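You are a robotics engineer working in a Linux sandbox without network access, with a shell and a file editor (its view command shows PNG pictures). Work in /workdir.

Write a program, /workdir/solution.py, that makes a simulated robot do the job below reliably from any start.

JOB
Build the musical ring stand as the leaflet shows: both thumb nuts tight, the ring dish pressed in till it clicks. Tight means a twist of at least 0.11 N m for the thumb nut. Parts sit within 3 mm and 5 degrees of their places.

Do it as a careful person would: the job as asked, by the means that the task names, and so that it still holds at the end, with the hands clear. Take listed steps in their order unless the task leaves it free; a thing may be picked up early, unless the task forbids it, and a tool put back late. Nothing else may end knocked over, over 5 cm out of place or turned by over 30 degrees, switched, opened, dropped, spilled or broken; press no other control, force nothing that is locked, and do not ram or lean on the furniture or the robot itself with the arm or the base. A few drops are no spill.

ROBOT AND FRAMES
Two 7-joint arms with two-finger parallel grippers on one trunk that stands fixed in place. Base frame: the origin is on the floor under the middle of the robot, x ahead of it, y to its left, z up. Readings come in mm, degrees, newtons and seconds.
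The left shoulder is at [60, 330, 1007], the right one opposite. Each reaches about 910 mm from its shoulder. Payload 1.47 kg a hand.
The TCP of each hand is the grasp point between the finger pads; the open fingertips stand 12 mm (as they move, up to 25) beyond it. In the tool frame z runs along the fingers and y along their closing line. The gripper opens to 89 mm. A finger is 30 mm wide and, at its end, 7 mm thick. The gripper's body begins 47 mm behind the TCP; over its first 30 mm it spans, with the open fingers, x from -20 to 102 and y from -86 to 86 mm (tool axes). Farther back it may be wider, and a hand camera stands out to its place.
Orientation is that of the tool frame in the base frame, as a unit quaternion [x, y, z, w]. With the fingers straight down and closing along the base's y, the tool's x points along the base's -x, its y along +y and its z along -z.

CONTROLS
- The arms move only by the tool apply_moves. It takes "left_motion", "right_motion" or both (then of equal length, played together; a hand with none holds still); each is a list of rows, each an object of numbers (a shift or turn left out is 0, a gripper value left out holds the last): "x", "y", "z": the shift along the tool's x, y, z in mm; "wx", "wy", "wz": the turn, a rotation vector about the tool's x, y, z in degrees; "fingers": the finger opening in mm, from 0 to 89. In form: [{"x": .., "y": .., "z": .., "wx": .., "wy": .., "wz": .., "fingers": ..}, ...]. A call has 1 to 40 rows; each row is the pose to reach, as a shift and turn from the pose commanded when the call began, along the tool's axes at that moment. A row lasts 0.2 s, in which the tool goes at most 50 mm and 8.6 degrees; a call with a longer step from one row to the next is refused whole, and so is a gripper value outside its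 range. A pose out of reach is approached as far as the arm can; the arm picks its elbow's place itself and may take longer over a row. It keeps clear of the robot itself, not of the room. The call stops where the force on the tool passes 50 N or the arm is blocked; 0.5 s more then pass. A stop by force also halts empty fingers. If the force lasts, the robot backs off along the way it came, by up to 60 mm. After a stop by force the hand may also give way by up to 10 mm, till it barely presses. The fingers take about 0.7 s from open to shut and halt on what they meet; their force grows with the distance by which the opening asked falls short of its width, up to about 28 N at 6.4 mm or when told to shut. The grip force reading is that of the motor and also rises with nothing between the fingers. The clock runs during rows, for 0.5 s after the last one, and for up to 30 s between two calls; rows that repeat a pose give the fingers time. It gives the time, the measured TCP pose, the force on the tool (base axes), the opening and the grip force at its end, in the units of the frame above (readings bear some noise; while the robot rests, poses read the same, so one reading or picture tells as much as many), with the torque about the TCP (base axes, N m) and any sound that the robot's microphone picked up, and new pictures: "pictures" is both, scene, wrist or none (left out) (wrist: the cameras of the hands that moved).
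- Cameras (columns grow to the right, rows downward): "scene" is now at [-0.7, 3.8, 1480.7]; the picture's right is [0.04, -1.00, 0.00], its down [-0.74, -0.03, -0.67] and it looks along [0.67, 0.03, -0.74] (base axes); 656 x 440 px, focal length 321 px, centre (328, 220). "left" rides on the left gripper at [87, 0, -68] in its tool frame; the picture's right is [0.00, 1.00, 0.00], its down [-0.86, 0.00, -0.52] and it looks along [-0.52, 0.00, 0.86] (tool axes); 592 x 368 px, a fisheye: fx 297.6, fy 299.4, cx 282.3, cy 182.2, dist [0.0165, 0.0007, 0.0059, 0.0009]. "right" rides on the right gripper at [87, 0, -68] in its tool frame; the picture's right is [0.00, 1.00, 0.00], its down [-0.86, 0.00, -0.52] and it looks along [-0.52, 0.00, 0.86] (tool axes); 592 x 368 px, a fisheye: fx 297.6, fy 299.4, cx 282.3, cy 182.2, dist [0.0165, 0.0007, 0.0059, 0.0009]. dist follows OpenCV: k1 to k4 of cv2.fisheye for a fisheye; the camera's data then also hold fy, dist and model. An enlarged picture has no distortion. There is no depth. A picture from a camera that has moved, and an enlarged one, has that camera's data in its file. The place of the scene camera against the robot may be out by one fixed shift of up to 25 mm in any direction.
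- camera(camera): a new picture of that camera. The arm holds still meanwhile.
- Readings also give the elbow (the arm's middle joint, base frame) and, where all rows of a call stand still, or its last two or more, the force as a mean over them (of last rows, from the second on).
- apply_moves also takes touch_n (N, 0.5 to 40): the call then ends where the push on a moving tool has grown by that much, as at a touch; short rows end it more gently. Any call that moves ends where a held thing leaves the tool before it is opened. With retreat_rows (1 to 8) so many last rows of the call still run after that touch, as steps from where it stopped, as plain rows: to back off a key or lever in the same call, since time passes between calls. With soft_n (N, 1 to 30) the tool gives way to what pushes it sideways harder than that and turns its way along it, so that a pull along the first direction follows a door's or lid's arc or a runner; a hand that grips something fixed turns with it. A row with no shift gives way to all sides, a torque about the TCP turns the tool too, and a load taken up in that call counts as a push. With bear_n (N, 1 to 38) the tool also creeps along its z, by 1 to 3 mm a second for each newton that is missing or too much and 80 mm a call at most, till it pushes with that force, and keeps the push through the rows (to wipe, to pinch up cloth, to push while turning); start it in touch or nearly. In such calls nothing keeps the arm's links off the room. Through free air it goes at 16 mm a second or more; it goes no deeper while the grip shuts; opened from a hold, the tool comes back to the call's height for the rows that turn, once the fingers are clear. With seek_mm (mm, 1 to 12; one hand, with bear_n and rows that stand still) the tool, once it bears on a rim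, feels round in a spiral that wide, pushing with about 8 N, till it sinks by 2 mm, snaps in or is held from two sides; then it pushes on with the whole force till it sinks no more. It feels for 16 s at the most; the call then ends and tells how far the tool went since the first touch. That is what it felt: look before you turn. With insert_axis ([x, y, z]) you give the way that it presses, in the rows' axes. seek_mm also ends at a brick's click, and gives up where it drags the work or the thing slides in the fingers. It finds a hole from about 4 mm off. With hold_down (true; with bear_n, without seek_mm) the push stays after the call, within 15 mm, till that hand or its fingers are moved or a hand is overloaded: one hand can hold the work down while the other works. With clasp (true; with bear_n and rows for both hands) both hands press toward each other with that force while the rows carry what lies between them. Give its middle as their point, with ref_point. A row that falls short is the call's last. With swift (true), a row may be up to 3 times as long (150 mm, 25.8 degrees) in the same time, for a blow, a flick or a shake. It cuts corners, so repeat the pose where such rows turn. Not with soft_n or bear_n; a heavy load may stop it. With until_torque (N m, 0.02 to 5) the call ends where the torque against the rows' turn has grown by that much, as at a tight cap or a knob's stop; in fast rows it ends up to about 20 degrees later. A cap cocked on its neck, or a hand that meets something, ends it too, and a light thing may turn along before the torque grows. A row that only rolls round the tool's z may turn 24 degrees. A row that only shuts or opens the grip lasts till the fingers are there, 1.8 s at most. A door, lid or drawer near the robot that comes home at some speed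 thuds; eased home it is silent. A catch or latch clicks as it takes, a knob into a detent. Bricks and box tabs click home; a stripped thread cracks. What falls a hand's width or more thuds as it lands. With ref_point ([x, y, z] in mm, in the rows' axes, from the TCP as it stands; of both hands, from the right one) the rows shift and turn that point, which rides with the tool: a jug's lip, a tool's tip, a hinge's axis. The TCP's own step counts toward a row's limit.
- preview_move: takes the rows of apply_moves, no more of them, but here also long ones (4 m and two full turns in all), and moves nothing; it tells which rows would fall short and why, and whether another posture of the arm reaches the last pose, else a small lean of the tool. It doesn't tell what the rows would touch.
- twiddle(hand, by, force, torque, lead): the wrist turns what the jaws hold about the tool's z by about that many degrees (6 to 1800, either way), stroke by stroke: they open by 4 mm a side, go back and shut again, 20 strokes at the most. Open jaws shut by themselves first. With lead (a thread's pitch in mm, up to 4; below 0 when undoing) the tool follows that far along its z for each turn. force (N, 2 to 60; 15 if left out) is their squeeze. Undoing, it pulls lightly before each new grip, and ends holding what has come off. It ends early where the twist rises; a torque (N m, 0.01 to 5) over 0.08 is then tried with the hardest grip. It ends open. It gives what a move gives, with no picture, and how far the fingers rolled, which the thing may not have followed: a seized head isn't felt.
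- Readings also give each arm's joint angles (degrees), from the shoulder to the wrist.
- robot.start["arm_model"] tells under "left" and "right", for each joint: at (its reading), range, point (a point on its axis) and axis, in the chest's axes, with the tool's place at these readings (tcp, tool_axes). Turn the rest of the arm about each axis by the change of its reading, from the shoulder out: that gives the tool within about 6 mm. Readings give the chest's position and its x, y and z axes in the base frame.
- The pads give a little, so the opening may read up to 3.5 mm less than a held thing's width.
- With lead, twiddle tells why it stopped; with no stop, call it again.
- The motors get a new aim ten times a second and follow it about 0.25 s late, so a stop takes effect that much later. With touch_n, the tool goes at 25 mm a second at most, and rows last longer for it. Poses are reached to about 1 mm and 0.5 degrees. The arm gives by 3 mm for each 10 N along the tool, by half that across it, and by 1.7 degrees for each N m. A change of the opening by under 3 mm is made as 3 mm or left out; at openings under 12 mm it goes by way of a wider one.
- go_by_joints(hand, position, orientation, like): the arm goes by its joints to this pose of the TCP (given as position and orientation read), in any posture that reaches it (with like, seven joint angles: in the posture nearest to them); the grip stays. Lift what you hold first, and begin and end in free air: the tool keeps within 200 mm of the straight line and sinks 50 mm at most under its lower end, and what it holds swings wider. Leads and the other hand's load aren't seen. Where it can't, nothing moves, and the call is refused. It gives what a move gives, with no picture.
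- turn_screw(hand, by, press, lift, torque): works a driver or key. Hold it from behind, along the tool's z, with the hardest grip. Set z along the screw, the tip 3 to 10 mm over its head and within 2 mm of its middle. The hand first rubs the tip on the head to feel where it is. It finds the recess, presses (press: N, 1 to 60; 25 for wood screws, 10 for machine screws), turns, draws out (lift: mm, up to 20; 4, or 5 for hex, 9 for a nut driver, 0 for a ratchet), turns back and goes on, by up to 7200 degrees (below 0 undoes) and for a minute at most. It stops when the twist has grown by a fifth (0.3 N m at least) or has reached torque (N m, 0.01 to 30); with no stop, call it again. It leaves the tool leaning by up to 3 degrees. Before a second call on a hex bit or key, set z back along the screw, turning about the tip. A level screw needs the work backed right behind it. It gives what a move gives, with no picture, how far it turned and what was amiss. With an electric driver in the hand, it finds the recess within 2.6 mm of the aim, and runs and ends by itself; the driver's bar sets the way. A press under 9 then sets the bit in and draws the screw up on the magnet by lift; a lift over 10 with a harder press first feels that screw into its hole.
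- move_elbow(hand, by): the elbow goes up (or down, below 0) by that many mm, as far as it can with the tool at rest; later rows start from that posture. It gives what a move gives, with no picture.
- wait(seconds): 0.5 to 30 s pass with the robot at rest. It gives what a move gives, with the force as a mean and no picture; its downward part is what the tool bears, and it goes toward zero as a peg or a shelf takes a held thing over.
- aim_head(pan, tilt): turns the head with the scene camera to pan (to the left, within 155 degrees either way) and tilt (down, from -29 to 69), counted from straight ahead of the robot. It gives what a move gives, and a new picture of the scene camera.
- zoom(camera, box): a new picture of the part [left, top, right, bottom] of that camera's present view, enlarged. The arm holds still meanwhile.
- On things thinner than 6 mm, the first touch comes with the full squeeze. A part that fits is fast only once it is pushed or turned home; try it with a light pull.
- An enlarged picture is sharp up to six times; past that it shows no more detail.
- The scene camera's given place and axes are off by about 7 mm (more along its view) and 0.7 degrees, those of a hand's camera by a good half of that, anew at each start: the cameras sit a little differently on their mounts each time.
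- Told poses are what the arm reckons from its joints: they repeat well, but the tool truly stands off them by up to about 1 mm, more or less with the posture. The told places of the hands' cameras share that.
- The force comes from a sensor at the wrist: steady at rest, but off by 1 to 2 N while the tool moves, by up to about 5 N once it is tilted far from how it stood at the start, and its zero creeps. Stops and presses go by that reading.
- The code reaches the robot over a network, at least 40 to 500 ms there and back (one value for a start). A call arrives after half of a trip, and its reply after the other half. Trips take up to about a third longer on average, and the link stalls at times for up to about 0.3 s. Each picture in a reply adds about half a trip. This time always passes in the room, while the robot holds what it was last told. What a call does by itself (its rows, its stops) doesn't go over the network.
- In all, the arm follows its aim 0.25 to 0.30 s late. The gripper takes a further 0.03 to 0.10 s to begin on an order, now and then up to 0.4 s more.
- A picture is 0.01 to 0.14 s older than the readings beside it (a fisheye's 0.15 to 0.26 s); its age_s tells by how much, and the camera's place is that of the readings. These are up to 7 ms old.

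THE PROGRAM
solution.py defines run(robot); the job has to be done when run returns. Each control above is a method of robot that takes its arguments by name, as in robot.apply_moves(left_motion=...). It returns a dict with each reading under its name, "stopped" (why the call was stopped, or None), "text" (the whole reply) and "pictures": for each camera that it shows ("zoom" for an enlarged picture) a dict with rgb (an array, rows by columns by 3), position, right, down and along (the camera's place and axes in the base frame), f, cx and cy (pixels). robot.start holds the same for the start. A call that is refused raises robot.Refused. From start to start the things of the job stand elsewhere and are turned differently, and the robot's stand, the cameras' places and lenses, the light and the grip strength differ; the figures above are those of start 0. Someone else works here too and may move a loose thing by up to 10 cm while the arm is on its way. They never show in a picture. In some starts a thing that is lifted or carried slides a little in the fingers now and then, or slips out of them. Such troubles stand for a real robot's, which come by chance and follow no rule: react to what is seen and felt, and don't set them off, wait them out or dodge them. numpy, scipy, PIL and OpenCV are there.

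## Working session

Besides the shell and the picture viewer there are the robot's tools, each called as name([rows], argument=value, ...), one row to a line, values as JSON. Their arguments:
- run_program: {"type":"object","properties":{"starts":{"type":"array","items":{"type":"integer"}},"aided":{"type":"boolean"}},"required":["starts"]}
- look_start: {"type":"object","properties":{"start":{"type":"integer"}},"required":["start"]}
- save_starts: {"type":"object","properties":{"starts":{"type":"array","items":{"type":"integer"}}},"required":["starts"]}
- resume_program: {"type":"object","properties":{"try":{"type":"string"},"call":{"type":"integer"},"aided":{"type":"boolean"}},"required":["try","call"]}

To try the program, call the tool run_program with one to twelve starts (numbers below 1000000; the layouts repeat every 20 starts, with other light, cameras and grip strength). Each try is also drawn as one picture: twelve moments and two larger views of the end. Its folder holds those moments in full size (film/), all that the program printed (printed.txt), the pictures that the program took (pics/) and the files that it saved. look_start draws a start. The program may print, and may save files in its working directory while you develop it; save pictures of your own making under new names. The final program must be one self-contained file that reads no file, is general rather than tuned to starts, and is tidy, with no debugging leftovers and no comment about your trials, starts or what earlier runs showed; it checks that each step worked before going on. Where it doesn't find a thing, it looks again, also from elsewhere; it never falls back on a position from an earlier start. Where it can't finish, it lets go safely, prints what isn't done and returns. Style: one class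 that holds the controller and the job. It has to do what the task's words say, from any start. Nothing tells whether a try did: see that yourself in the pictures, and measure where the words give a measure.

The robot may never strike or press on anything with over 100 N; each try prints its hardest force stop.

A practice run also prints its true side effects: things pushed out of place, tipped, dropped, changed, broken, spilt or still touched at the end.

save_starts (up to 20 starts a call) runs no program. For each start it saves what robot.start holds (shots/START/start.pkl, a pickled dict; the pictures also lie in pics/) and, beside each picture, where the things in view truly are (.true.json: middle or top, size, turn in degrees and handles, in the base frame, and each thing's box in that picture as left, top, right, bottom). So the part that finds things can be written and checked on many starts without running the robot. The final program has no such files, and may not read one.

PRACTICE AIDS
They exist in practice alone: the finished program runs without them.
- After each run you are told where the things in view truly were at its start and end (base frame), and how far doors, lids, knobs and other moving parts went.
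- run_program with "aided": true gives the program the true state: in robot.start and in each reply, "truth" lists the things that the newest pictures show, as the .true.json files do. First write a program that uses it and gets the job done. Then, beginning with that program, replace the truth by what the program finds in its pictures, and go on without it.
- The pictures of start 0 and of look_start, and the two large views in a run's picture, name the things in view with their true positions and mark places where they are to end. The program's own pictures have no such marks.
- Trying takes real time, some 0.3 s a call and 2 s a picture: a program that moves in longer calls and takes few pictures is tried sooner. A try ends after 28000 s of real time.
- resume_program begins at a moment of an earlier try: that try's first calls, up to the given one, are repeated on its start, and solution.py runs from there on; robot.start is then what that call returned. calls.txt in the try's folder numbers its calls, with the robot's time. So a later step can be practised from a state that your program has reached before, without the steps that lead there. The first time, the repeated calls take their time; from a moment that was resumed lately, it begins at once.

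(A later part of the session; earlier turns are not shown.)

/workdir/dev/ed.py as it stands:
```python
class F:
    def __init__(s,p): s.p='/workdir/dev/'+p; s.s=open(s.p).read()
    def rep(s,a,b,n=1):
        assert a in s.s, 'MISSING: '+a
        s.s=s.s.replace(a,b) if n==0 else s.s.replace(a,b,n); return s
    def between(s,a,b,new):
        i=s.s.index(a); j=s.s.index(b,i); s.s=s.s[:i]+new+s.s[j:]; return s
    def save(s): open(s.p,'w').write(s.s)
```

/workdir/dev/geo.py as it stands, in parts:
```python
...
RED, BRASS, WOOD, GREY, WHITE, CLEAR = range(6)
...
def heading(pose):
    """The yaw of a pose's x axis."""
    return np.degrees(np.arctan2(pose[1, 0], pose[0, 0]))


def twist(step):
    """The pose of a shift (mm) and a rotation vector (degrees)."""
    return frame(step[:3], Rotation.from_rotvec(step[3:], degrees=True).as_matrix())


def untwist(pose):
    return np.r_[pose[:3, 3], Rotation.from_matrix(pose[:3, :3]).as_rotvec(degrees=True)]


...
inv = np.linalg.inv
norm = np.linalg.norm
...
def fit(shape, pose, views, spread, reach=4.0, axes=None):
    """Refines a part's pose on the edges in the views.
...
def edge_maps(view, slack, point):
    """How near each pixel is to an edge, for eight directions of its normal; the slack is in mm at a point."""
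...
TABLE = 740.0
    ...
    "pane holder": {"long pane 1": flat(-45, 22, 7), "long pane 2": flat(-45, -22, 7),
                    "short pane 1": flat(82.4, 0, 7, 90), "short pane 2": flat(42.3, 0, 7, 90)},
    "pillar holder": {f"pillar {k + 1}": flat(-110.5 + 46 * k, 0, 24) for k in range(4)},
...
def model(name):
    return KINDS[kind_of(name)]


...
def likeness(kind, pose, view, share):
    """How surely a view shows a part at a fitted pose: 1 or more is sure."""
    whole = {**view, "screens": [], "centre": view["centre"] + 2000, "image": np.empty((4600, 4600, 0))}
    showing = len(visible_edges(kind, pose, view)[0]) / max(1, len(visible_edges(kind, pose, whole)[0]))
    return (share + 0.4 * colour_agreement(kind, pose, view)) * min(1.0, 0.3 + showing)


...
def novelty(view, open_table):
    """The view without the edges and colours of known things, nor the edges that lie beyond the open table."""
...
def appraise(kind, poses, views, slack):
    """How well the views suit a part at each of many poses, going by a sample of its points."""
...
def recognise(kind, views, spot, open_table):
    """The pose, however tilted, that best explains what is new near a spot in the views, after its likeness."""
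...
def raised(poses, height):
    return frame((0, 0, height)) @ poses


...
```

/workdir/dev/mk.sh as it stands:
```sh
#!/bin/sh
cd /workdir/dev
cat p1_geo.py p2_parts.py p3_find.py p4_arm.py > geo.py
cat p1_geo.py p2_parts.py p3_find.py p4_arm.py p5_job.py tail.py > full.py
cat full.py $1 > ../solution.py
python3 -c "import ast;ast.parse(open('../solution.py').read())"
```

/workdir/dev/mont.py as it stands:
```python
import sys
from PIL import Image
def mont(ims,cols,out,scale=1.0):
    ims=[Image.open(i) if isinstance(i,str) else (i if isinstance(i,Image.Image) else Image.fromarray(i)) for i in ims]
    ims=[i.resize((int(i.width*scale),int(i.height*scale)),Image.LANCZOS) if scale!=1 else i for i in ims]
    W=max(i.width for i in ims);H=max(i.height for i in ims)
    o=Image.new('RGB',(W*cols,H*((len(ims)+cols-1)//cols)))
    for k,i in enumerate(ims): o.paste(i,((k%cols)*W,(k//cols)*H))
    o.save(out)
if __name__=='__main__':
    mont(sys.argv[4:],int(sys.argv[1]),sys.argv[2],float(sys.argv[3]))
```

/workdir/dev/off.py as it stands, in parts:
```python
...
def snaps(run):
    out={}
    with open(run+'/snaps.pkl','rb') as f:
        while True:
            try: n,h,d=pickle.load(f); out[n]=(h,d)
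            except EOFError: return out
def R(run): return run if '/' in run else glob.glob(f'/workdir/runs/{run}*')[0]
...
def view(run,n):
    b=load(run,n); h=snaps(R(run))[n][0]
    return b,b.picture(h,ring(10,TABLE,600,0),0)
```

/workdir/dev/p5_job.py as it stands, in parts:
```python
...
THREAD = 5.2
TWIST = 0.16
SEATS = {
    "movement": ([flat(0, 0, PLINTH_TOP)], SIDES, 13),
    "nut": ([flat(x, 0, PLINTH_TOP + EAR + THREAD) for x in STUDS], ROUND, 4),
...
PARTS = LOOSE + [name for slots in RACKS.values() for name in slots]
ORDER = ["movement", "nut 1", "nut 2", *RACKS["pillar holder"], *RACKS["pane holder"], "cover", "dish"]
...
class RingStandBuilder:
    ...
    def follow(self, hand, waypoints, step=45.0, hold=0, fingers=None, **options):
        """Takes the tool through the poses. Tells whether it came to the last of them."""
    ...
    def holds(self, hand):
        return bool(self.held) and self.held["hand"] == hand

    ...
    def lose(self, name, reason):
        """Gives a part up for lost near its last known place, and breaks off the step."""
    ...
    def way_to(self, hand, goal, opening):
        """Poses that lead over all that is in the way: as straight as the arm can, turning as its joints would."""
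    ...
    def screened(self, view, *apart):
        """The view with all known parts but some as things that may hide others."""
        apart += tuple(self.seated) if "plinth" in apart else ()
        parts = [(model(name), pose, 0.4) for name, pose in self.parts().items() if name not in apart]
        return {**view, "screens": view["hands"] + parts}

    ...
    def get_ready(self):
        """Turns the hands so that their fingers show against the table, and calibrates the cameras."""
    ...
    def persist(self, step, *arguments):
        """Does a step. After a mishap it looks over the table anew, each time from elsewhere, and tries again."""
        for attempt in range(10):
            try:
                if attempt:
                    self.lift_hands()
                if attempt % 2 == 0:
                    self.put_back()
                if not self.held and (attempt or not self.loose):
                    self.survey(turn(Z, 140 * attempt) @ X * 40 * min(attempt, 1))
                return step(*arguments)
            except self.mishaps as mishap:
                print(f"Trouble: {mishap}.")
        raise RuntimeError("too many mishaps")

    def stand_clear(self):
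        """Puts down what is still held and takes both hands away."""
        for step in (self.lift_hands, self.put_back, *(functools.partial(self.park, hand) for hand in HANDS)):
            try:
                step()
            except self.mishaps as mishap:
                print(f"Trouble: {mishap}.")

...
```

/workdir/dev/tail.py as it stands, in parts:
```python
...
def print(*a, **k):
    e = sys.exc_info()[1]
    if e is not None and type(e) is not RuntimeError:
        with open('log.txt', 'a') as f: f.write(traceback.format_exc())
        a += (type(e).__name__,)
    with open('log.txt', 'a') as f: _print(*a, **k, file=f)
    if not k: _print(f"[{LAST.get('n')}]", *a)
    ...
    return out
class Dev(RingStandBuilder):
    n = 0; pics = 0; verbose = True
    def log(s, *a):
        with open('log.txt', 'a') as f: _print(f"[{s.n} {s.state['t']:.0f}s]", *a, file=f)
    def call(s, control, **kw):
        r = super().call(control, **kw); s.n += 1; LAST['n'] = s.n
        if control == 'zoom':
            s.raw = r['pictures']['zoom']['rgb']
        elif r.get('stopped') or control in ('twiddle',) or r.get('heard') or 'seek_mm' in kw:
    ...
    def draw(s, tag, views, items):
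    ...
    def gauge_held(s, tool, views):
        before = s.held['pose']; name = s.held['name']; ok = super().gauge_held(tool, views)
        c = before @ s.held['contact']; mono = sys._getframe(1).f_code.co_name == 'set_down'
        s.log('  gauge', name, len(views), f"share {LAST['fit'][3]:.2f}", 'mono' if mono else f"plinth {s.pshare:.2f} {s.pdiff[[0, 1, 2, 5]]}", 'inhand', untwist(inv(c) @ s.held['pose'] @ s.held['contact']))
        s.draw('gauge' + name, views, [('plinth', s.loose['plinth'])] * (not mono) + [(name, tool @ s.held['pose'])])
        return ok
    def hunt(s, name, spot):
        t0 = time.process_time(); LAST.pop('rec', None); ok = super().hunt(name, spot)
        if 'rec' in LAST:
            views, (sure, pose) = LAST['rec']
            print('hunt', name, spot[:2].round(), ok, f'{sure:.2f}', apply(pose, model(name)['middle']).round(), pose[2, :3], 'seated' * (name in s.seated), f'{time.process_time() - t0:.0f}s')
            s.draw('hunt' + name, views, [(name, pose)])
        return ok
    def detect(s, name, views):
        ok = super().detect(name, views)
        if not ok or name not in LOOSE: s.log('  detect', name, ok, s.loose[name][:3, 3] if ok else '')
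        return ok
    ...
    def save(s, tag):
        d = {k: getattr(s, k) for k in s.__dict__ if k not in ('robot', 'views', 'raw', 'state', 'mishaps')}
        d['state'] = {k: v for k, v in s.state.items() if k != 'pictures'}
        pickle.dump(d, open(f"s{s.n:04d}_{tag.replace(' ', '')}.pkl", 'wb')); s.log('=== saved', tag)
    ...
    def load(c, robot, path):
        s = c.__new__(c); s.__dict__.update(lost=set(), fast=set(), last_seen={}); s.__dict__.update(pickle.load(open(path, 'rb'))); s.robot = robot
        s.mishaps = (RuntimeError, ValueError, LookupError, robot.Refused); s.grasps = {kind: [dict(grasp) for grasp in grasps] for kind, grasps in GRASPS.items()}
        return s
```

View /tmp/m.png

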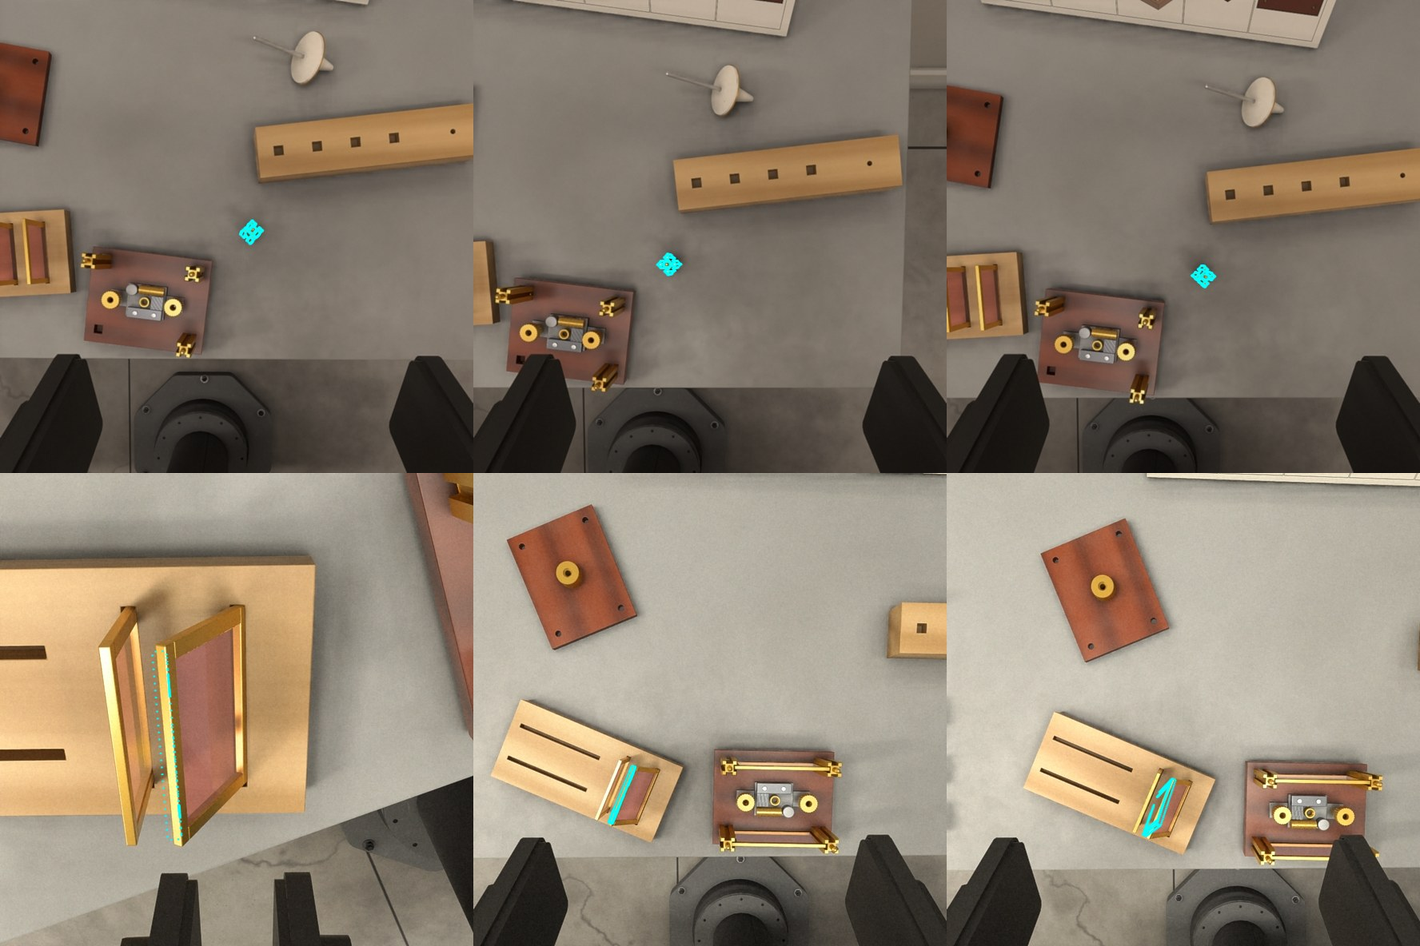

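```bash
cd /workdir; cat > /tmp/h2.py <<'EOF'
import sys; sys.path.insert(0,'/workdir/dev')
from off import *
run,calls,name,spot='025_start10',[577,581,593],'short pane 1',np.array((560,150,765.))
vs=[]
for n in calls:
    b,v=view(run,n); b.held=None; vs.append(v)
b,_=view(run,577); P=b.loose.pop(name); print(list(b.loose))
vs=[b.screened(v,name) for v in vs]; k=model(name)
fresh=[novelty(v,b.open_table) for v in vs]
best=[]
for lean in range(-40,41,4):
  for dz in (0,5,10):
    Q,sh=fit(k,raised(P@twist(np.r_[0,0,0,lean,0,0]),dz),vs,(3,3,3,4,4,4),3)
    best.append((sh,lean,dz,Q))
best.sort(key=lambda e:-e[0])
for sh,lean,dz,Q in best[:3]: print(sh,lean,dz,untwist(inv(P)@Q),[appraise(k,Q[None],fresh,s) for s in (4,2.5,1.5,1)],[round(likeness(k,Q,v,fit(k,Q,[v],(1,1,1,0,0,0),1.5)[1]),2) for v in vs])
sure,pose=recognise(k,vs,spot,b.open_table); print(sure,[appraise(k,pose[None],fresh,s) for s in (4,2.5,1.5,1)])
b.n=0; b.draw('b',vs,[(name,best[0][3])])
cv2.imwrite('/tmp/off/e.png',np.vstack([np.hstack([edge_maps(v,1,spot).max(0)*255 for v in fresh]),np.hstack([v['colours'][BRASS]*127+127 for v in fresh])]))
EOF
python3 /tmp/h2.py;  python3 dev/mont.py 1 /tmp/m.png 0.7 /tmp/off/o0000_b.jpg /tmp/off/e.png
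```

```text
[577] ['plinth', 'cover', 'pane holder', 'short pane 2', 'pillar holder', 'dish']
[577] 0.7636054421768708 -24 5 [  0.56  -1.43   7.2  -27.43  -0.74  -0.11] [array([0.82]), array([0.76]), array([0.76]), array([0.76])] [np.float64(0.76), np.float64(1.04), np.float64(0.96)]
[577] 0.7586497890295358 -24 10 [  0.7   -1.43   7.51 -27.41  -0.82  -0.15] [array([0.82]), array([0.76]), array([0.76]), array([0.76])] [np.float64(0.78), np.float64(1.05), np.float64(0.97)]
[577] 0.7274774774774775 -28 5 [ -0.31   1.48  10.59 -26.98  -0.15   0.28] [array([0.65]), array([0.58]), array([0.56]), array([0.56])] [np.float64(0.65), np.float64(0.77), np.float64(0.83)]
[577] 0.9641625444297076 [array([0.88]), array([0.87]), array([0.82]), array([0.81])][ WARN:0@13.417] global loadsave.cpp:1063 imwrite_ Unsupported depth image for selected encoder is fallbacked to CV_8U.
```

View /tmp/m.png

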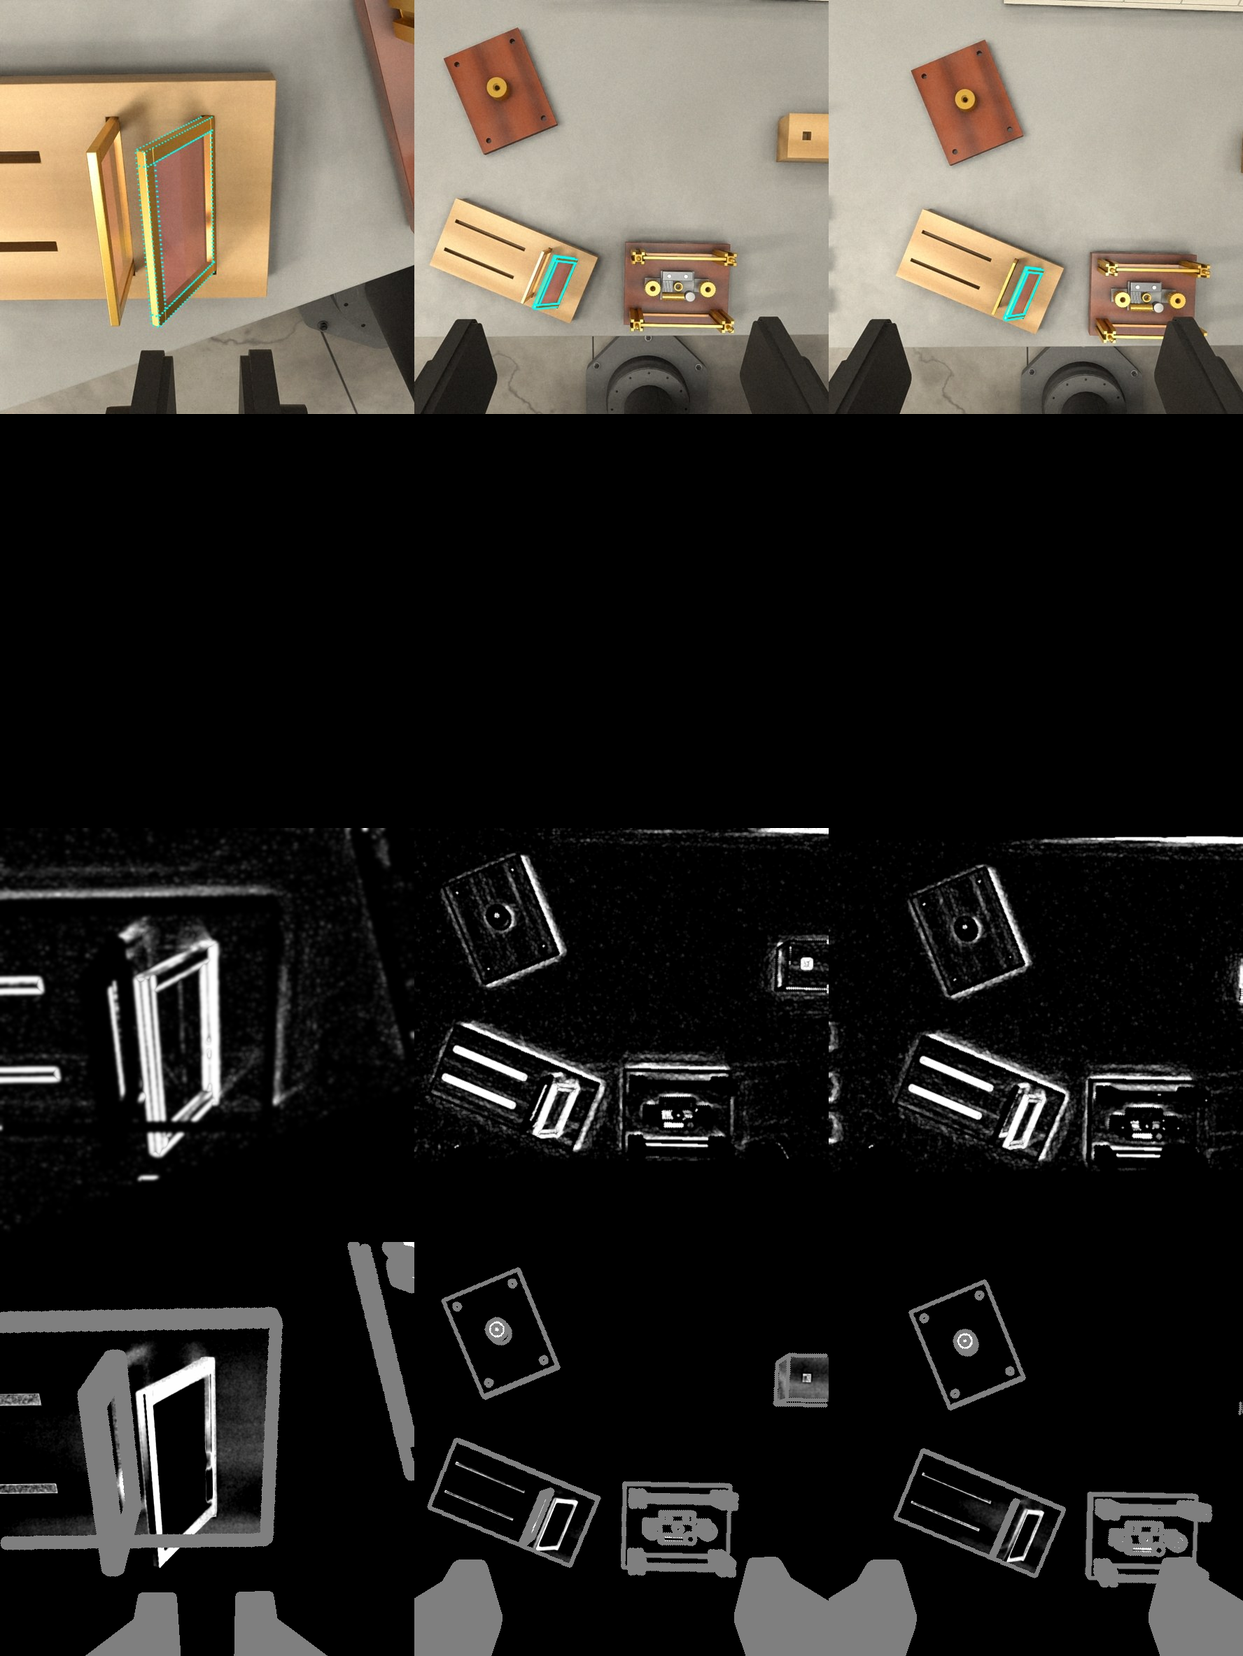

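```bash
cd /workdir; cat > /tmp/h3.py <<'EOF'
import sys; sys.path.insert(0,'/workdir/dev')
from off import *
S=snaps(R('025_start10'))
for n in (577,593,604):
    print(n,{k:(p[:3,3].round(1).tolist(),round(heading(p))) for k,p in S[n][1]['loose'].items() if 'pane' in k})
EOF
python3 /tmp/h3.py
```

```text
[None] 577 {'pane holder': ([578.8, 241.4, 739.7], -113), 'short pane 1': ([546.5, 165.1, 746.7], -24), 'short pane 2': ([562.0, 203.4, 746.7], -24)}
[None] 593 {'pane holder': ([578.7, 241.1, 739.8], -113), 'short pane 2': ([562.0, 202.4, 746.8], -23)}
[None] 604 {'pane holder': ([578.9, 241.5, 739.9], -113), 'short pane 1': ([546.5, 165.0, 746.9], -23), 'short pane 2': ([562.5, 202.8, 746.9], -24)}
```

```bash
cd /workdir/dev; cat > /tmp/e.py <<'EOF'
import sys; sys.path.insert(0,'/workdir/dev')
from ed import F
f=F('p5_job.py')
f.rep('for attempt in range(10):','for attempt in range(ATTEMPTS):').rep('TWIST = 0.16\n','TWIST = 0.16\nATTEMPTS = 10\n').save()
f=F('tail.py')
f.rep('''            s.draw('hunt' + name, views, [(name, pose)])
''','''            s.draw('hunt' + name, views, [(name, pose)])
            tru = [(t['name'], t['centre'], t.get('size')) for t in (s.state.get('truth') or []) if isinstance(t, dict) and norm(np.array(t['centre'][:2]) - spot[:2]) < 170 and name.rstrip(' 1234').split()[-1] in t['name']]
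            s.log('  truth', tru)
            pickle.dump(dict(name=name, spot=spot, calls=[v['n'] for v in views], pose=pose, sure=sure, truth=tru, surroundings=np.uint8(s.surroundings > TABLE)), open(f'h{s.n:04d}.pkl', 'wb'))
''').save()
EOF
python3 /tmp/e.py; cat > x3.py <<'EOF'
ATTEMPTS = 5
class Dropper(Dev):
    def travel(s, hand, goal, fingers=None):
        if s.holds(hand) and s.held['name'] not in s.dropped and s.rng.random() < 0.8:
            held = s.held; s.dropped.add(held['name'])
            way = s.way_to(hand, goal, round(s.state[hand + '_opening'])); way = [way[0], *way, way[-1], goal]
            k = s.rng.integers(1, len(way) - 1)
            s.follow(hand, way[:k]); s.held = None
            s.follow(hand, way[k:k + 3], fingers=min(89, held['width'] + 16)); s.held = held
            s.lose(held['name'], f'was dropped on purpose at {k}/{len(way)}')
        super().travel(hand, goal, fingers)
def run(robot):
    b = Dropper(robot); b.dropped = {'plinth'}; b.rng = np.random.default_rng(int(abs(robot.start['right_position'][1]) * 10))
    b.get_ready(); b.persist(b.place_plinth); b.save('plinth')
    for n in ORDER:
        try: b.persist(b.build_in, n)
        except RuntimeError:
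            print('FAILED', n)
            if 'pane' not in n: break
            PARTS.remove(n)
    b.stand_clear(); print('END')
EOF
sh mk.sh x3.py; python3 - <<'EOF'
import pickle
d=pickle.load(open('/workdir/shots/1/start.pkl','rb')); print(d.keys())
import json; print([t['name'] for t in json.load(open('/workdir/shots/1/pics/000_scene.true.json'))['things']])
EOF
```

```text
dict_keys(['stopped', 'text', 't', 'left_position', 'left_orientation', 'left_ft_force', 'left_ft_torque', 'left_opening', 'left_finger_force', 'left_joint angles', 'left_elbow', 'right_position', 'right_orientation', 'right_ft_force', 'right_ft_torque', 'right_opening', 'right_finger_force', 'right_joint angles', 'right_elbow', 'chest position', 'chest axes', 'head pan, tilt', 'pictures', 'arm_model'])
['wooden plinth', 'music movement', 'pillar', 'pillar', 'pillar', 'pillar', 'long pane', 'long pane', 'short pane', 'short pane', 'wooden cover', 'thumb nut', 'thumb nut', 'ring dish', 'pane holder']
```

```bash
cd /workdir/dev; python3 - <<'EOF'
import sys; sys.path.insert(0,'/workdir/dev')
from ed import F
f=F('tail.py')
f.rep("(s.state.get('truth') or []) if isinstance(t, dict) and norm","things(s.state.get('truth')) if norm")
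f.rep("class Dev(","""def things(t):
    if isinstance(t, dict): return [t] if 'centre' in t and 'name' in t else [x for v in t.values() for x in things(v)]
    return [x for v in t for x in things(v)] if isinstance(t, (list, tuple)) else []
class Dev(""").save()
EOF
sh mk.sh x3.py
```

```text
(no output)
```

run_program(starts=[1,2,17,18,4,9], aided=true)

```text
start 1: the program crashed; ended at 119 s after 53 calls; force stops 0; side effects: mb plinth is still touched; picture: runs/026_start1/film.png
truly, at the start (base frame, mm): wooden plinth middle [524.0, 102.0, 757.0], turned 166.0 degrees; music movement middle [488.0, -180.0, 749.0], turned -155.0 degrees; pillar middle [645.0, -36.0, 803.0], turned -93.0 degrees; pillar middle [643.0, -82.0, 803.0], turned -93.0 degrees; pillar middle [640.0, -128.0, 803.0], turned -93.0 degrees; pillar middle [638.0, -174.0, 803.0], turned -93.0 degrees; long pane middle [454.0, 373.0, 774.0], turned -87.0 degrees; long pane middle [498.0, 375.0, 774.0], turned -87.0 degrees; short pane middle [480.0, 287.0, 774.0], turned 3.0 degrees; short pane middle [482.0, 247.0, 774.0], turned 3.0 degrees; wooden cover middle [704.0, 373.0, 751.0], turned -21.0 degrees; thumb nut middle [493.0, -12.0, 750.0], turned 32.0 degrees; thumb nut middle [538.0, -99.0, 750.0], turned -77.0 degrees; ring dish middle [717.0, 58.0, 773.0], turned -74.0 degrees; pane holder middle [478.0, 329.0, 749.0], turned -87.0 degrees
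truly, at the end (base frame, mm): wooden plinth middle [524.0, 103.0, 771.0], turned 166.0 degrees; music movement middle [488.0, -180.0, 749.0], turned -155.0 degrees; pillar middle [645.0, -36.0, 803.0], turned -93.0 degrees; pillar middle [643.0, -82.0, 803.0], turned -93.0 degrees; pillar middle [640.0, -128.0, 803.0], turned -93.0 degrees; pillar middle [638.0, -174.0, 803.0], turned -93.0 degrees; long pane middle [454.0, 373.0, 774.0], turned -87.0 degrees; long pane middle [498.0, 375.0, 774.0], turned -87.0 degrees; short pane middle [480.0, 287.0, 774.0], turned 3.0 degrees; short pane middle [482.0, 247.0, 774.0], turned 3.0 degrees; wooden cover middle [704.0, 373.0, 751.0], turned -21.0 degrees; thumb nut middle [493.0, -12.0, 750.0], turned 32.0 degrees; thumb nut middle [538.0, -99.0, 750.0], turned -77.0 degrees; ring dish middle [717.0, 58.0, 773.0], turned -74.0 degrees; pane holder middle [478.0, 329.0, 749.0], turned -87.0 degrees; pillar holder middle [639.0, -146.0, 757.0], turned -93.0 degrees
[37] Trouble: 'plinth'. KeyError
[41] Trouble: 'plinth'. KeyError
[45] Trouble: 'plinth'. KeyError
[49] Trouble: 'plinth'. KeyError
[53] Trouble: 'plinth'. KeyError
Traceback (most recent call last):
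  File "solution.py", line 1811, in run
    b.get_ready(); b.persist(b.place_plinth); b.save('plinth')
                   ~~~~~~~~~^^^^^^^^^^^^^^^^
  File "solution.py", line 1633, in persist
    raise RuntimeError("too many mishaps")
RuntimeError: too many mishaps

start 2: the program crashed; ended at 125 s after 53 calls; force stops 0; side effects: mb plinth is still touched; picture: runs/026_start2/film.png
truly, at the start (base frame, mm): wooden plinth middle [587.0, -40.0, 757.0], turned -5.0 degrees; music movement middle [613.0, -262.0, 749.0], turned 13.0 degrees; pillar middle [736.0, -126.0, 803.0], turned -83.0 degrees; pillar middle [742.0, -172.0, 803.0], turned -83.0 degrees; pillar middle [747.0, -218.0, 803.0], turned -83.0 degrees; pillar middle [753.0, -263.0, 803.0], turned -83.0 degrees; long pane middle [513.0, 269.0, 774.0], turned -96.0 degrees; long pane middle [556.0, 264.0, 774.0], turned -96.0 degrees; short pane middle [525.0, 180.0, 774.0], turned -6.0 degrees; short pane middle [521.0, 140.0, 774.0], turned -6.0 degrees; wooden cover middle [721.0, 192.0, 751.0], turned 53.0 degrees; thumb nut middle [670.0, -369.0, 750.0], turned -5.0 degrees; thumb nut middle [581.0, -332.0, 750.0], turned 108.0 degrees; ring dish middle [491.0, -270.0, 773.0], turned 73.0 degrees; pane holder middle [530.0, 222.0, 749.0], turned -96.0 degrees; pillar holder middle [750.0, -236.0, 757.0], turned -83.0 degrees
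truly, at the end (base frame, mm): wooden plinth middle [588.0, -40.0, 774.0], turned -4.0 degrees; music movement middle [613.0, -262.0, 749.0], turned 13.0 degrees; pillar middle [736.0, -126.0, 803.0], turned -83.0 degrees; pillar middle [742.0, -172.0, 803.0], turned -83.0 degrees; pillar middle [747.0, -218.0, 803.0], turned -83.0 degrees; pillar middle [753.0, -263.0, 803.0], turned -83.0 degrees; long pane middle [513.0, 269.0, 774.0], turned -96.0 degrees; long pane middle [556.0, 264.0, 774.0], turned -96.0 degrees; short pane middle [525.0, 180.0, 774.0], turned -6.0 degrees; short pane middle [521.0, 140.0, 774.0], turned -6.0 degrees; wooden cover middle [721.0, 192.0, 751.0], turned 53.0 degrees; thumb nut middle [670.0, -369.0, 750.0], turned -5.0 degrees; thumb nut middle [581.0, -332.0, 750.0], turned 108.0 degrees; ring dish middle [491.0, -270.0, 773.0], turned 73.0 degrees; pillar holder middle [750.0, -236.0, 757.0], turned -83.0 degrees; pane holder middle [530.0, 222.0, 749.0], turned -96.0 degrees
[37] Trouble: 'plinth'. KeyError
[41] Trouble: 'plinth'. KeyError
[45] Trouble: 'plinth'. KeyError
[49] Trouble: 'plinth'. KeyError
[53] Trouble: 'plinth'. KeyError
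Traceback (most recent call last):
  File "solution.py", line 1811, in run
    b.get_ready(); b.persist(b.place_plinth); b.save('plinth')
                   ~~~~~~~~~^^^^^^^^^^^^^^^^
  File "solution.py", line 1633, in persist
    raise RuntimeError("too many mishaps")
RuntimeError: too many mishaps

start 17: the program crashed; ended at 120 s after 53 calls; force stops 0; side effects: mb plinth is still touched; picture: runs/026_start17/film.png
truly, at the start (base frame, mm): wooden plinth middle [557.0, 50.0, 757.0], turned -3.0 degrees; music movement middle [745.0, -96.0, 749.0], turned 116.0 degrees; pillar middle [593.0, -87.0, 803.0], turned -76.0 degrees; pillar middle [605.0, -132.0, 803.0], turned -76.0 degrees; pillar middle [616.0, -176.0, 803.0], turned -76.0 degrees; pillar middle [627.0, -221.0, 803.0], turned -76.0 degrees; long pane middle [507.0, 335.0, 774.0], turned -80.0 degrees; long pane middle [551.0, 343.0, 774.0], turned -80.0 degrees; short pane middle [544.0, 253.0, 774.0], turned 10.0 degrees; short pane middle [551.0, 214.0, 774.0], turned 10.0 degrees; wooden cover middle [723.0, 246.0, 751.0], turned 11.0 degrees; thumb nut middle [433.0, -125.0, 750.0], turned -133.0 degrees; thumb nut middle [496.0, -84.0, 750.0], turned -113.0 degrees; ring dish middle [731.0, -390.0, 773.0], turned -34.0 degrees; pane holder middle [537.0, 295.0, 749.0], turned -80.0 degrees
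truly, at the end (base frame, mm): wooden plinth middle [558.0, 50.0, 775.0], turned -3.0 degrees; music movement middle [745.0, -96.0, 749.0], turned 116.0 degrees; pillar middle [593.0, -87.0, 803.0], turned -76.0 degrees; pillar middle [605.0, -132.0, 803.0], turned -76.0 degrees; pillar middle [616.0, -176.0, 803.0], turned -76.0 degrees; pillar middle [627.0, -221.0, 803.0], turned -76.0 degrees; long pane middle [507.0, 335.0, 774.0], turned -80.0 degrees; long pane middle [551.0, 343.0, 774.0], turned -80.0 degrees; short pane middle [544.0, 253.0, 774.0], turned 10.0 degrees; short pane middle [551.0, 214.0, 774.0], turned 10.0 degrees; wooden cover middle [723.0, 246.0, 751.0], turned 11.0 degrees; thumb nut middle [433.0, -125.0, 750.0], turned -133.0 degrees; thumb nut middle [496.0, -84.0, 750.0], turned -113.0 degrees; ring dish middle [731.0, -390.0, 773.0], turned -34.0 degrees; pane holder middle [537.0, 295.0, 749.0], turned -80.0 degrees; pillar holder middle [620.0, -194.0, 757.0], turned -76.0 degrees
[37] Trouble: 'plinth'. KeyError
[41] Trouble: 'plinth'. KeyError
[45] Trouble: 'plinth'. KeyError
[49] Trouble: 'plinth'. KeyError
[53] Trouble: 'plinth'. KeyError
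Traceback (most recent call last):
  File "solution.py", line 1811, in run
    b.get_ready(); b.persist(b.place_plinth); b.save('plinth')
                   ~~~~~~~~~^^^^^^^^^^^^^^^^
  File "solution.py", line 1633, in persist
    raise RuntimeError("too many mishaps")
RuntimeError: too many mishaps

start 18: the program ran to its end; ended at 1052 s after 362 calls; force stops 0; side effects: none; picture: runs/026_start18/film.png
truly, at the start (base frame, mm): wooden plinth middle [460.0, 76.0, 757.0], turned 95.0 degrees; music movement middle [439.0, -104.0, 749.0], turned -71.0 degrees; pillar middle [657.0, -107.0, 803.0], turned -88.0 degrees; pillar middle [659.0, -153.0, 803.0], turned -88.0 degrees; pillar middle [660.0, -199.0, 803.0], turned -88.0 degrees; pillar middle [661.0, -245.0, 803.0], turned -88.0 degrees; long pane middle [434.0, 344.0, 774.0], turned -90.0 degrees; long pane middle [478.0, 344.0, 774.0], turned -90.0 degrees; short pane middle [456.0, 257.0, 774.0], turned 0.0 degrees; short pane middle [456.0, 217.0, 774.0], turned 0.0 degrees; wooden cover middle [633.0, 208.0, 751.0], turned -25.0 degrees; thumb nut middle [558.0, -57.0, 750.0], turned 105.0 degrees; thumb nut middle [551.0, -238.0, 750.0], turned 100.0 degrees; ring dish middle [652.0, -14.0, 773.0], turned -105.0 degrees; pane holder middle [456.0, 299.0, 749.0], turned -90.0 degrees
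truly, at the end (base frame, mm): wooden plinth middle [458.0, 76.0, 757.0], turned 93.0 degrees; music movement middle [459.0, 76.0, 770.0], turned -87.0 degrees; pillar middle [657.0, -107.0, 803.0], turned -88.0 degrees; pillar middle [659.0, -153.0, 803.0], turned -88.0 degrees; pillar middle [660.0, -199.0, 803.0], turned -88.0 degrees; pillar middle [661.0, -245.0, 803.0], turned -88.0 degrees; long pane middle [434.0, 344.0, 774.0], turned -90.0 degrees; long pane middle [478.0, 344.0, 774.0], turned -90.0 degrees; short pane middle [456.0, 257.0, 774.0], turned 0.0 degrees; short pane middle [456.0, 217.0, 774.0], turned 0.0 degrees; wooden cover middle [633.0, 208.0, 751.0], turned -25.0 degrees; thumb nut middle [460.0, 39.0, 778.0], turned -112.0 degrees; thumb nut middle [592.0, -89.0, 753.0], turned -121.0 degrees; ring dish middle [579.0, 85.0, 773.0], turned 85.0 degrees; pane holder middle [456.0, 299.0, 749.0], turned -90.0 degrees; pillar holder middle [660.0, -217.0, 757.0], turned -88.0 degrees
[37] Trouble: the movement did not come between the fingers.
[58] hunt movement [433. -92.] True 1.20 [ 429. -172.  755.] [-0. -0.  1.]  9s
[68] Trouble: the movement was dropped on purpose at 16/23.
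[92] hunt movement [450.  33.] True 1.25 [440.   5. 776.] [0.   0.01 1.  ]  9s
[139] Trouble: the nut 1 slipped out of the fingers.
[161] hunt nut 1 [ 546. -152.] False 0.70 [560. -62. 752.] [ 0.03  0.1  -0.99]  8s
[303] Trouble: found no way to handle the nut 2.
[315] Trouble: found no way to handle the nut 2.
[327] Trouble: found no way to handle the nut 2.
[348] hunt short pane 1 [466. 234.] True 0.89 [456. 218. 773.] [-0. -0.  1.]  5s
[348] Trouble: found no way to handle the nut 2.
[359] Trouble: found no way to handle the nut 2.
[359] FAILED nut 2
[362] END

start 4: the program crashed; ended at 138 s after 53 calls; force stops 0; side effects: mb plinth is still touched; picture: runs/026_start4/film.png
truly, at the start (base frame, mm): wooden plinth middle [515.0, -118.0, 757.0], turned -164.0 degrees; music movement middle [460.0, -327.0, 749.0], turned -42.0 degrees; pillar middle [662.0, -108.0, 803.0], turned -85.0 degrees; pillar middle [666.0, -154.0, 803.0], turned -85.0 degrees; pillar middle [671.0, -200.0, 803.0], turned -85.0 degrees; pillar middle [675.0, -246.0, 803.0], turned -85.0 degrees; long pane middle [495.0, 346.0, 774.0], turned -82.0 degrees; long pane middle [538.0, 352.0, 774.0], turned -82.0 degrees; short pane middle [528.0, 263.0, 774.0], turned 8.0 degrees; short pane middle [534.0, 223.0, 774.0], turned 8.0 degrees; wooden cover middle [736.0, 225.0, 751.0], turned 101.0 degrees; thumb nut middle [524.0, 75.0, 750.0], turned -159.0 degrees; thumb nut middle [737.0, -37.0, 750.0], turned -30.0 degrees; ring dish middle [550.0, -258.0, 773.0], turned 132.0 degrees; pane holder middle [523.0, 304.0, 749.0], turned -82.0 degrees; pillar holder middle [672.0, -218.0, 757.0], turned -85.0 degrees
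truly, at the end (base frame, mm): wooden plinth middle [515.0, -118.0, 775.0], turned -164.0 degrees; music movement middle [460.0, -327.0, 749.0], turned -42.0 degrees; pillar middle [662.0, -108.0, 803.0], turned -85.0 degrees; pillar middle [666.0, -154.0, 803.0], turned -85.0 degrees; pillar middle [671.0, -200.0, 803.0], turned -85.0 degrees; pillar middle [675.0, -246.0, 803.0], turned -85.0 degrees; long pane middle [495.0, 346.0, 774.0], turned -82.0 degrees; long pane middle [538.0, 352.0, 774.0], turned -82.0 degrees; short pane middle [528.0, 263.0, 774.0], turned 8.0 degrees; short pane middle [534.0, 223.0, 774.0], turned 8.0 degrees; wooden cover middle [736.0, 225.0, 751.0], turned 101.0 degrees; thumb nut middle [524.0, 75.0, 750.0], turned -159.0 degrees; thumb nut middle [737.0, -37.0, 750.0], turned -30.0 degrees; ring dish middle [550.0, -258.0, 773.0], turned 132.0 degrees; pillar holder middle [672.0, -218.0, 757.0], turned -85.0 degrees; pane holder middle [523.0, 304.0, 749.0], turned -82.0 degrees
[37] Trouble: 'plinth'. KeyError
[41] Trouble: 'plinth'. KeyError
[45] Trouble: 'plinth'. KeyError
[49] Trouble: 'plinth'. KeyError
[53] Trouble: 'plinth'. KeyError
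Traceback (most recent call last):
  File "solution.py", line 1811, in run
    b.get_ready(); b.persist(b.place_plinth); b.save('plinth')
                   ~~~~~~~~~^^^^^^^^^^^^^^^^
  File "solution.py", line 1633, in persist
    raise RuntimeError("too many mishaps")
RuntimeError: too many mishaps

start 9: the program crashed; ended at 161 s after 69 calls; force stops 0; side effects: mb plinth is still touched; picture: runs/026_start9/film.png
truly, at the start (base frame, mm): wooden plinth middle [670.0, -4.0, 757.0], turned 27.0 degrees; music movement middle [476.0, -45.0, 749.0], turned 31.0 degrees; pillar middle [664.0, -156.0, 803.0], turned -90.0 degrees; pillar middle [664.0, -202.0, 803.0], turned -90.0 degrees; pillar middle [664.0, -248.0, 803.0], turned -90.0 degrees; pillar middle [664.0, -294.0, 803.0], turned -90.0 degrees; long pane middle [463.0, 289.0, 774.0], turned -111.0 degrees; long pane middle [505.0, 273.0, 774.0], turned -111.0 degrees; short pane middle [453.0, 200.0, 774.0], turned -21.0 degrees; short pane middle [439.0, 163.0, 774.0], turned -21.0 degrees; wooden cover middle [787.0, 202.0, 751.0], turned 15.0 degrees; thumb nut middle [439.0, -185.0, 750.0], turned -139.0 degrees; thumb nut middle [743.0, -238.0, 750.0], turned -149.0 degrees; ring dish middle [561.0, -270.0, 773.0], turned 14.0 degrees; pane holder middle [468.0, 239.0, 749.0], turned -111.0 degrees
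truly, at the end (base frame, mm): wooden plinth middle [670.0, -4.0, 775.0], turned 27.0 degrees; music movement middle [508.0, -182.0, 749.0], turned -90.0 degrees; pillar middle [664.0, -156.0, 803.0], turned -90.0 degrees; pillar middle [664.0, -202.0, 803.0], turned -90.0 degrees; pillar middle [664.0, -248.0, 803.0], turned -90.0 degrees; pillar middle [664.0, -294.0, 803.0], turned -90.0 degrees; long pane middle [463.0, 289.0, 774.0], turned -111.0 degrees; long pane middle [505.0, 273.0, 774.0], turned -111.0 degrees; short pane middle [453.0, 200.0, 774.0], turned -21.0 degrees; short pane middle [439.0, 163.0, 774.0], turned -21.0 degrees; wooden cover middle [787.0, 202.0, 751.0], turned 15.0 degrees; thumb nut middle [439.0, -185.0, 750.0], turned -139.0 degrees; ring dish middle [561.0, -270.0, 773.0], turned 14.0 degrees; pillar holder middle [664.0, -266.0, 757.0], turned -90.0 degrees; leaflet middle [929.0, -121.0, 873.0], turned -83.0 degrees; pane holder middle [468.0, 239.0, 749.0], turned -111.0 degrees
[53] Trouble: 'plinth'. KeyError
[57] Trouble: 'plinth'. KeyError
[61] Trouble: 'plinth'. KeyError
[65] Trouble: 'plinth'. KeyError
[69] Trouble: 'plinth'. KeyError
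Traceback (most recent call last):
  File "solution.py", line 1811, in run
    b.get_ready(); b.persist(b.place_plinth); b.save('plinth')
                   ~~~~~~~~~^^^^^^^^^^^^^^^^
  File "solution.py", line 1633, in persist
    raise RuntimeError("too many mishaps")
RuntimeError: too many mishaps
```

```bash
cd /workdir; python3 - <<'EOF'
import sys; sys.path.insert(0,'/workdir/dev')
from ed import F
f=F('tail.py')
f.rep("[('plinth', s.loose['plinth'])] * (not mono) + ","([] if mono else [('plinth', s.loose['plinth'])]) + ").save()
EOF
cut -c1-230 runs/026_start18/log.txt | sed -n '1,200p' | grep -v "lower\|gauge" | tail -62; ls runs/026_start18/*hunt*
```

```text
[92 302s]   truth [('music movement', [449.0, 10.0, 770.0], [92.0, 42.0, 19.0])]
[92 302s] survey 54s [] [ 364. -366.] {'plinth': [460.0, 76.0], 'cover': [634.0, 208.0], 'pane holder': [456.0, 300.0], 'pillar holder': [662.0, -216.0], 'nut 1': [550.0, -223.0], 'nut 2': [563.0, -66.0], 'dish': [660.0, 36.0], 'm
[92 302s] route movement left pick [ 445.    5.  787. -123.    0.] place [688. 339. 768. -90.   0.] w 46.5 False 1.8s
[94 318s]   look movement True 0.78 [0.78 0.6 ]
[98 325s]   grip 47.9 27.6 [0.3, -1.2, 0.3] [-0.69 -0.86 -1.1 ]
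[108 340s]   look movement True 0.82 [1.12 0.02]
[108 340s] route movement left pick [688. 344. 765.   0.   0.] place [460.  76. 786.  95.   0.] w 42 True 0.3s
[110 346s]   look movement True 0.84 [0.92 0.02]
[114 353s]   grip 42.0 27.7 [0.6, -0.6, 1.7] [ 1.74  0.41 -0.88]
[130 375s]   inspect movement 0.82 [ 0.05  0.33 -0.05  0.18  0.08 -0.1 ]
[130 375s] === saved movement
[130 375s] route nut 1 right pick [ 555. -249.  769.  -80.  -27.] place [586.  62. 770.  60.  50.] w 21.1 False 10.7s
[133 395s]   look nut 1 True 0.80 [1.15 0.6 ]
[137 401s]   grip 21.3 27.9 [-1.7, -0.5, 4.0] [ 0.5  -0.85 -0.63]
[139 405s]   apply_moves right {'stopped': 'stopped in row 10 (right hand): the held thing left the tool; the comm'} F [-0.8, -0.2, 0.1] T [0.02, -0.09, -0.06] w 0.0
Trouble: the nut 1 slipped out of the fingers.
hunt nut 1 [ 546. -152.] False 0.70 [560. -62. 752.] [ 0.03  0.1  -0.99]  8s
[161 491s]   truth [('thumb nut', [558.0, -57.0, 750.0], [21.0, 21.0, 27.0]), ('thumb nut', [592.0, -89.0, 753.0], [21.0, 21.0, 27.0])]
[161 491s] survey 40s [] [ 364. -366.] {'plinth': [461.0, 77.0], 'cover': [633.0, 208.0], 'pane holder': [456.0, 300.0], 'pillar holder': [662.0, -216.0], 'nut 2': [592.0, -89.0], 'dish': [658.0, 36.0], 'nut 1': [555.0, -42.0]}
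[161 491s] route nut 1 right pick [562. -64. 770. -72. -18.] place [533. -51. 767.  30.  60.] w 21.1 False 10.8s
[163 515s]   look nut 1 True 0.82 [1.27 2.83]
[167 521s]   grip 21.3 28.0 [-0.3, 0.1, 0.6] [ 0.32 -0.2   0.31]
[178 539s]   look nut 1 True 0.92 [0.97 0.  ]
[178 539s] route nut 1 right pick [547. -42. 785.  90.   0.] place [464.  41. 815. 155.   0.] w 21.1 True 1.0s
[181 547s]   look nut 1 True 0.84 [0.99 0.  ]
[185 553s]   grip 20.7 27.9 [-0.3, 0.1, 1.2] [ 0.32  0.84 -0.09]
[202 577s]   look plinth True 0.78 [0.53 0.07]
 z29.9[209 591s]   look plinth True 0.71 [0.42 0.14]
 z29.3[216 606s]   look plinth True 0.71 [0.56 0.09]
 z28.7[223 620s]   look plinth True 0.69 [0.8  0.59]
 z28.1[230 634s]   look plinth True 0.70 [0.68 0.51]
 z27.5[237 648s]   look plinth True 0.70 [0.44 0.27]
 z26.9[244 662s]   look plinth True 0.71 [0.51 0.13]
 z26.3[251 676s]   look plinth True 0.71 [0.45 0.16]
 z25.7[258 690s]   look plinth True 0.71 [0.48 0.03]
 z25.1[265 698s]   look plinth True 0.77 [0.27 0.12]
 z25.0 T0.04/F4 T0.04/F5 T0.06/F4 T0.08/F4 T0.07/F4 T0.07/F4 T0.10/F4 T0.12/F4 T0.13/F4 T0.17/F4[283 718s]   inspect nut 1 0.76 [ 0.55  0.29  0.1   0.25 -1.45 -0.43]
[283 718s] === saved nut 1
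[283 718s] route nut 2 None
[283 718s] route dish left pick [654.  -2. 797.  83.  -9.] place [578.  72. 797. -90.  -9.] w 5 True 1.6s
[283 718s] route dish left pick [654.  -2. 797.  83.  -9.] place [578.  72. 797. -90.  -9.] w 5 True 3.0s
[288 751s]   look dish True 0.86 [1.77 0.04]
[292 757s]   grip 4.8 25.7 [0.3, -1.1, 0.6] [ 0.94  1.06 -0.18]
[303 776s]   look dish True 0.83 [2.17 1.37]
[303 776s] route nut 2 None
Trouble: found no way to handle the nut 2.
[315 810s] survey 22s [] [ 364. -366.] {'plinth': [459.0, 77.0], 'cover': [633.0, 208.0], 'pane holder': [457.0, 300.0], 'pillar holder': [662.0, -216.0], 'nut 2': [592.0, -89.0], 'dish': [580.0, 37.0]}
[315 810s] route nut 2 None
Trouble: found no way to handle the nut 2.
[327 870s] survey 34s [] [ 364. -366.] {'plinth': [459.0, 76.0], 'cover': [634.0, 208.0], 'pane holder': [457.0, 299.0], 'pillar holder': [662.0, -216.0], 'nut 2': [592.0, -89.0], 'dish': [580.0, 37.0]}
[327 870s] route nut 2 None
Trouble: found no way to handle the nut 2.
hunt short pane 1 [466. 234.] True 0.89 [456. 218. 773.] [-0. -0.  1.]  5s
[348 986s]   truth [('long pane', [434.0, 344.0, 774.0], [105.0, 4.0, 54.0]), ('long pane', [478.0, 344.0, 774.0], [105.0, 4.0, 54.0]), ('short pane', [456.0, 257.0, 774.0], [75.0, 4.0, 54.0]), ('short pane', [456.0, 217.0, 774.0]
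[348 986s] survey 34s [] [ 364. -366.] {'plinth': [459.0, 77.0], 'cover': [634.0, 208.0], 'pane holder': [457.0, 300.0], 'pillar holder': [662.0, -216.0], 'nut 2': [592.0, -89.0], 'dish': [580.0, 37.0]}
[348 986s] route nut 2 None
Trouble: found no way to handle the nut 2.
[359 1022s] survey 16s [] [ 364. -366.] {'plinth': [459.0, 77.0], 'cover': [633.0, 208.0], 'pane holder': [456.0, 300.0], 'pillar holder': [662.0, -216.0], 'nut 2': [592.0, -89.0], 'dish': [580.0, 37.0]}
[359 1022s] route nut 2 None
Trouble: found no way to handle the nut 2.
FAILED nut 2
END
runs/026_start18/o0058_huntmovement.jpg
runs/026_start18/o0092_huntmovement.jpg
runs/026_start18/o0161_huntnut1.jpg
runs/026_start18/o0348_huntshortpane1.jpg
```

```bash
cd /workdir; r=runs/026_start18; python3 dev/mont.py 1 /tmp/m.png 0.8 $r/o0092_huntmovement.jpg $r/o0161_huntnut1.jpg $r/o0348_huntshortpane1.jpg
```

```text
(no output)
```

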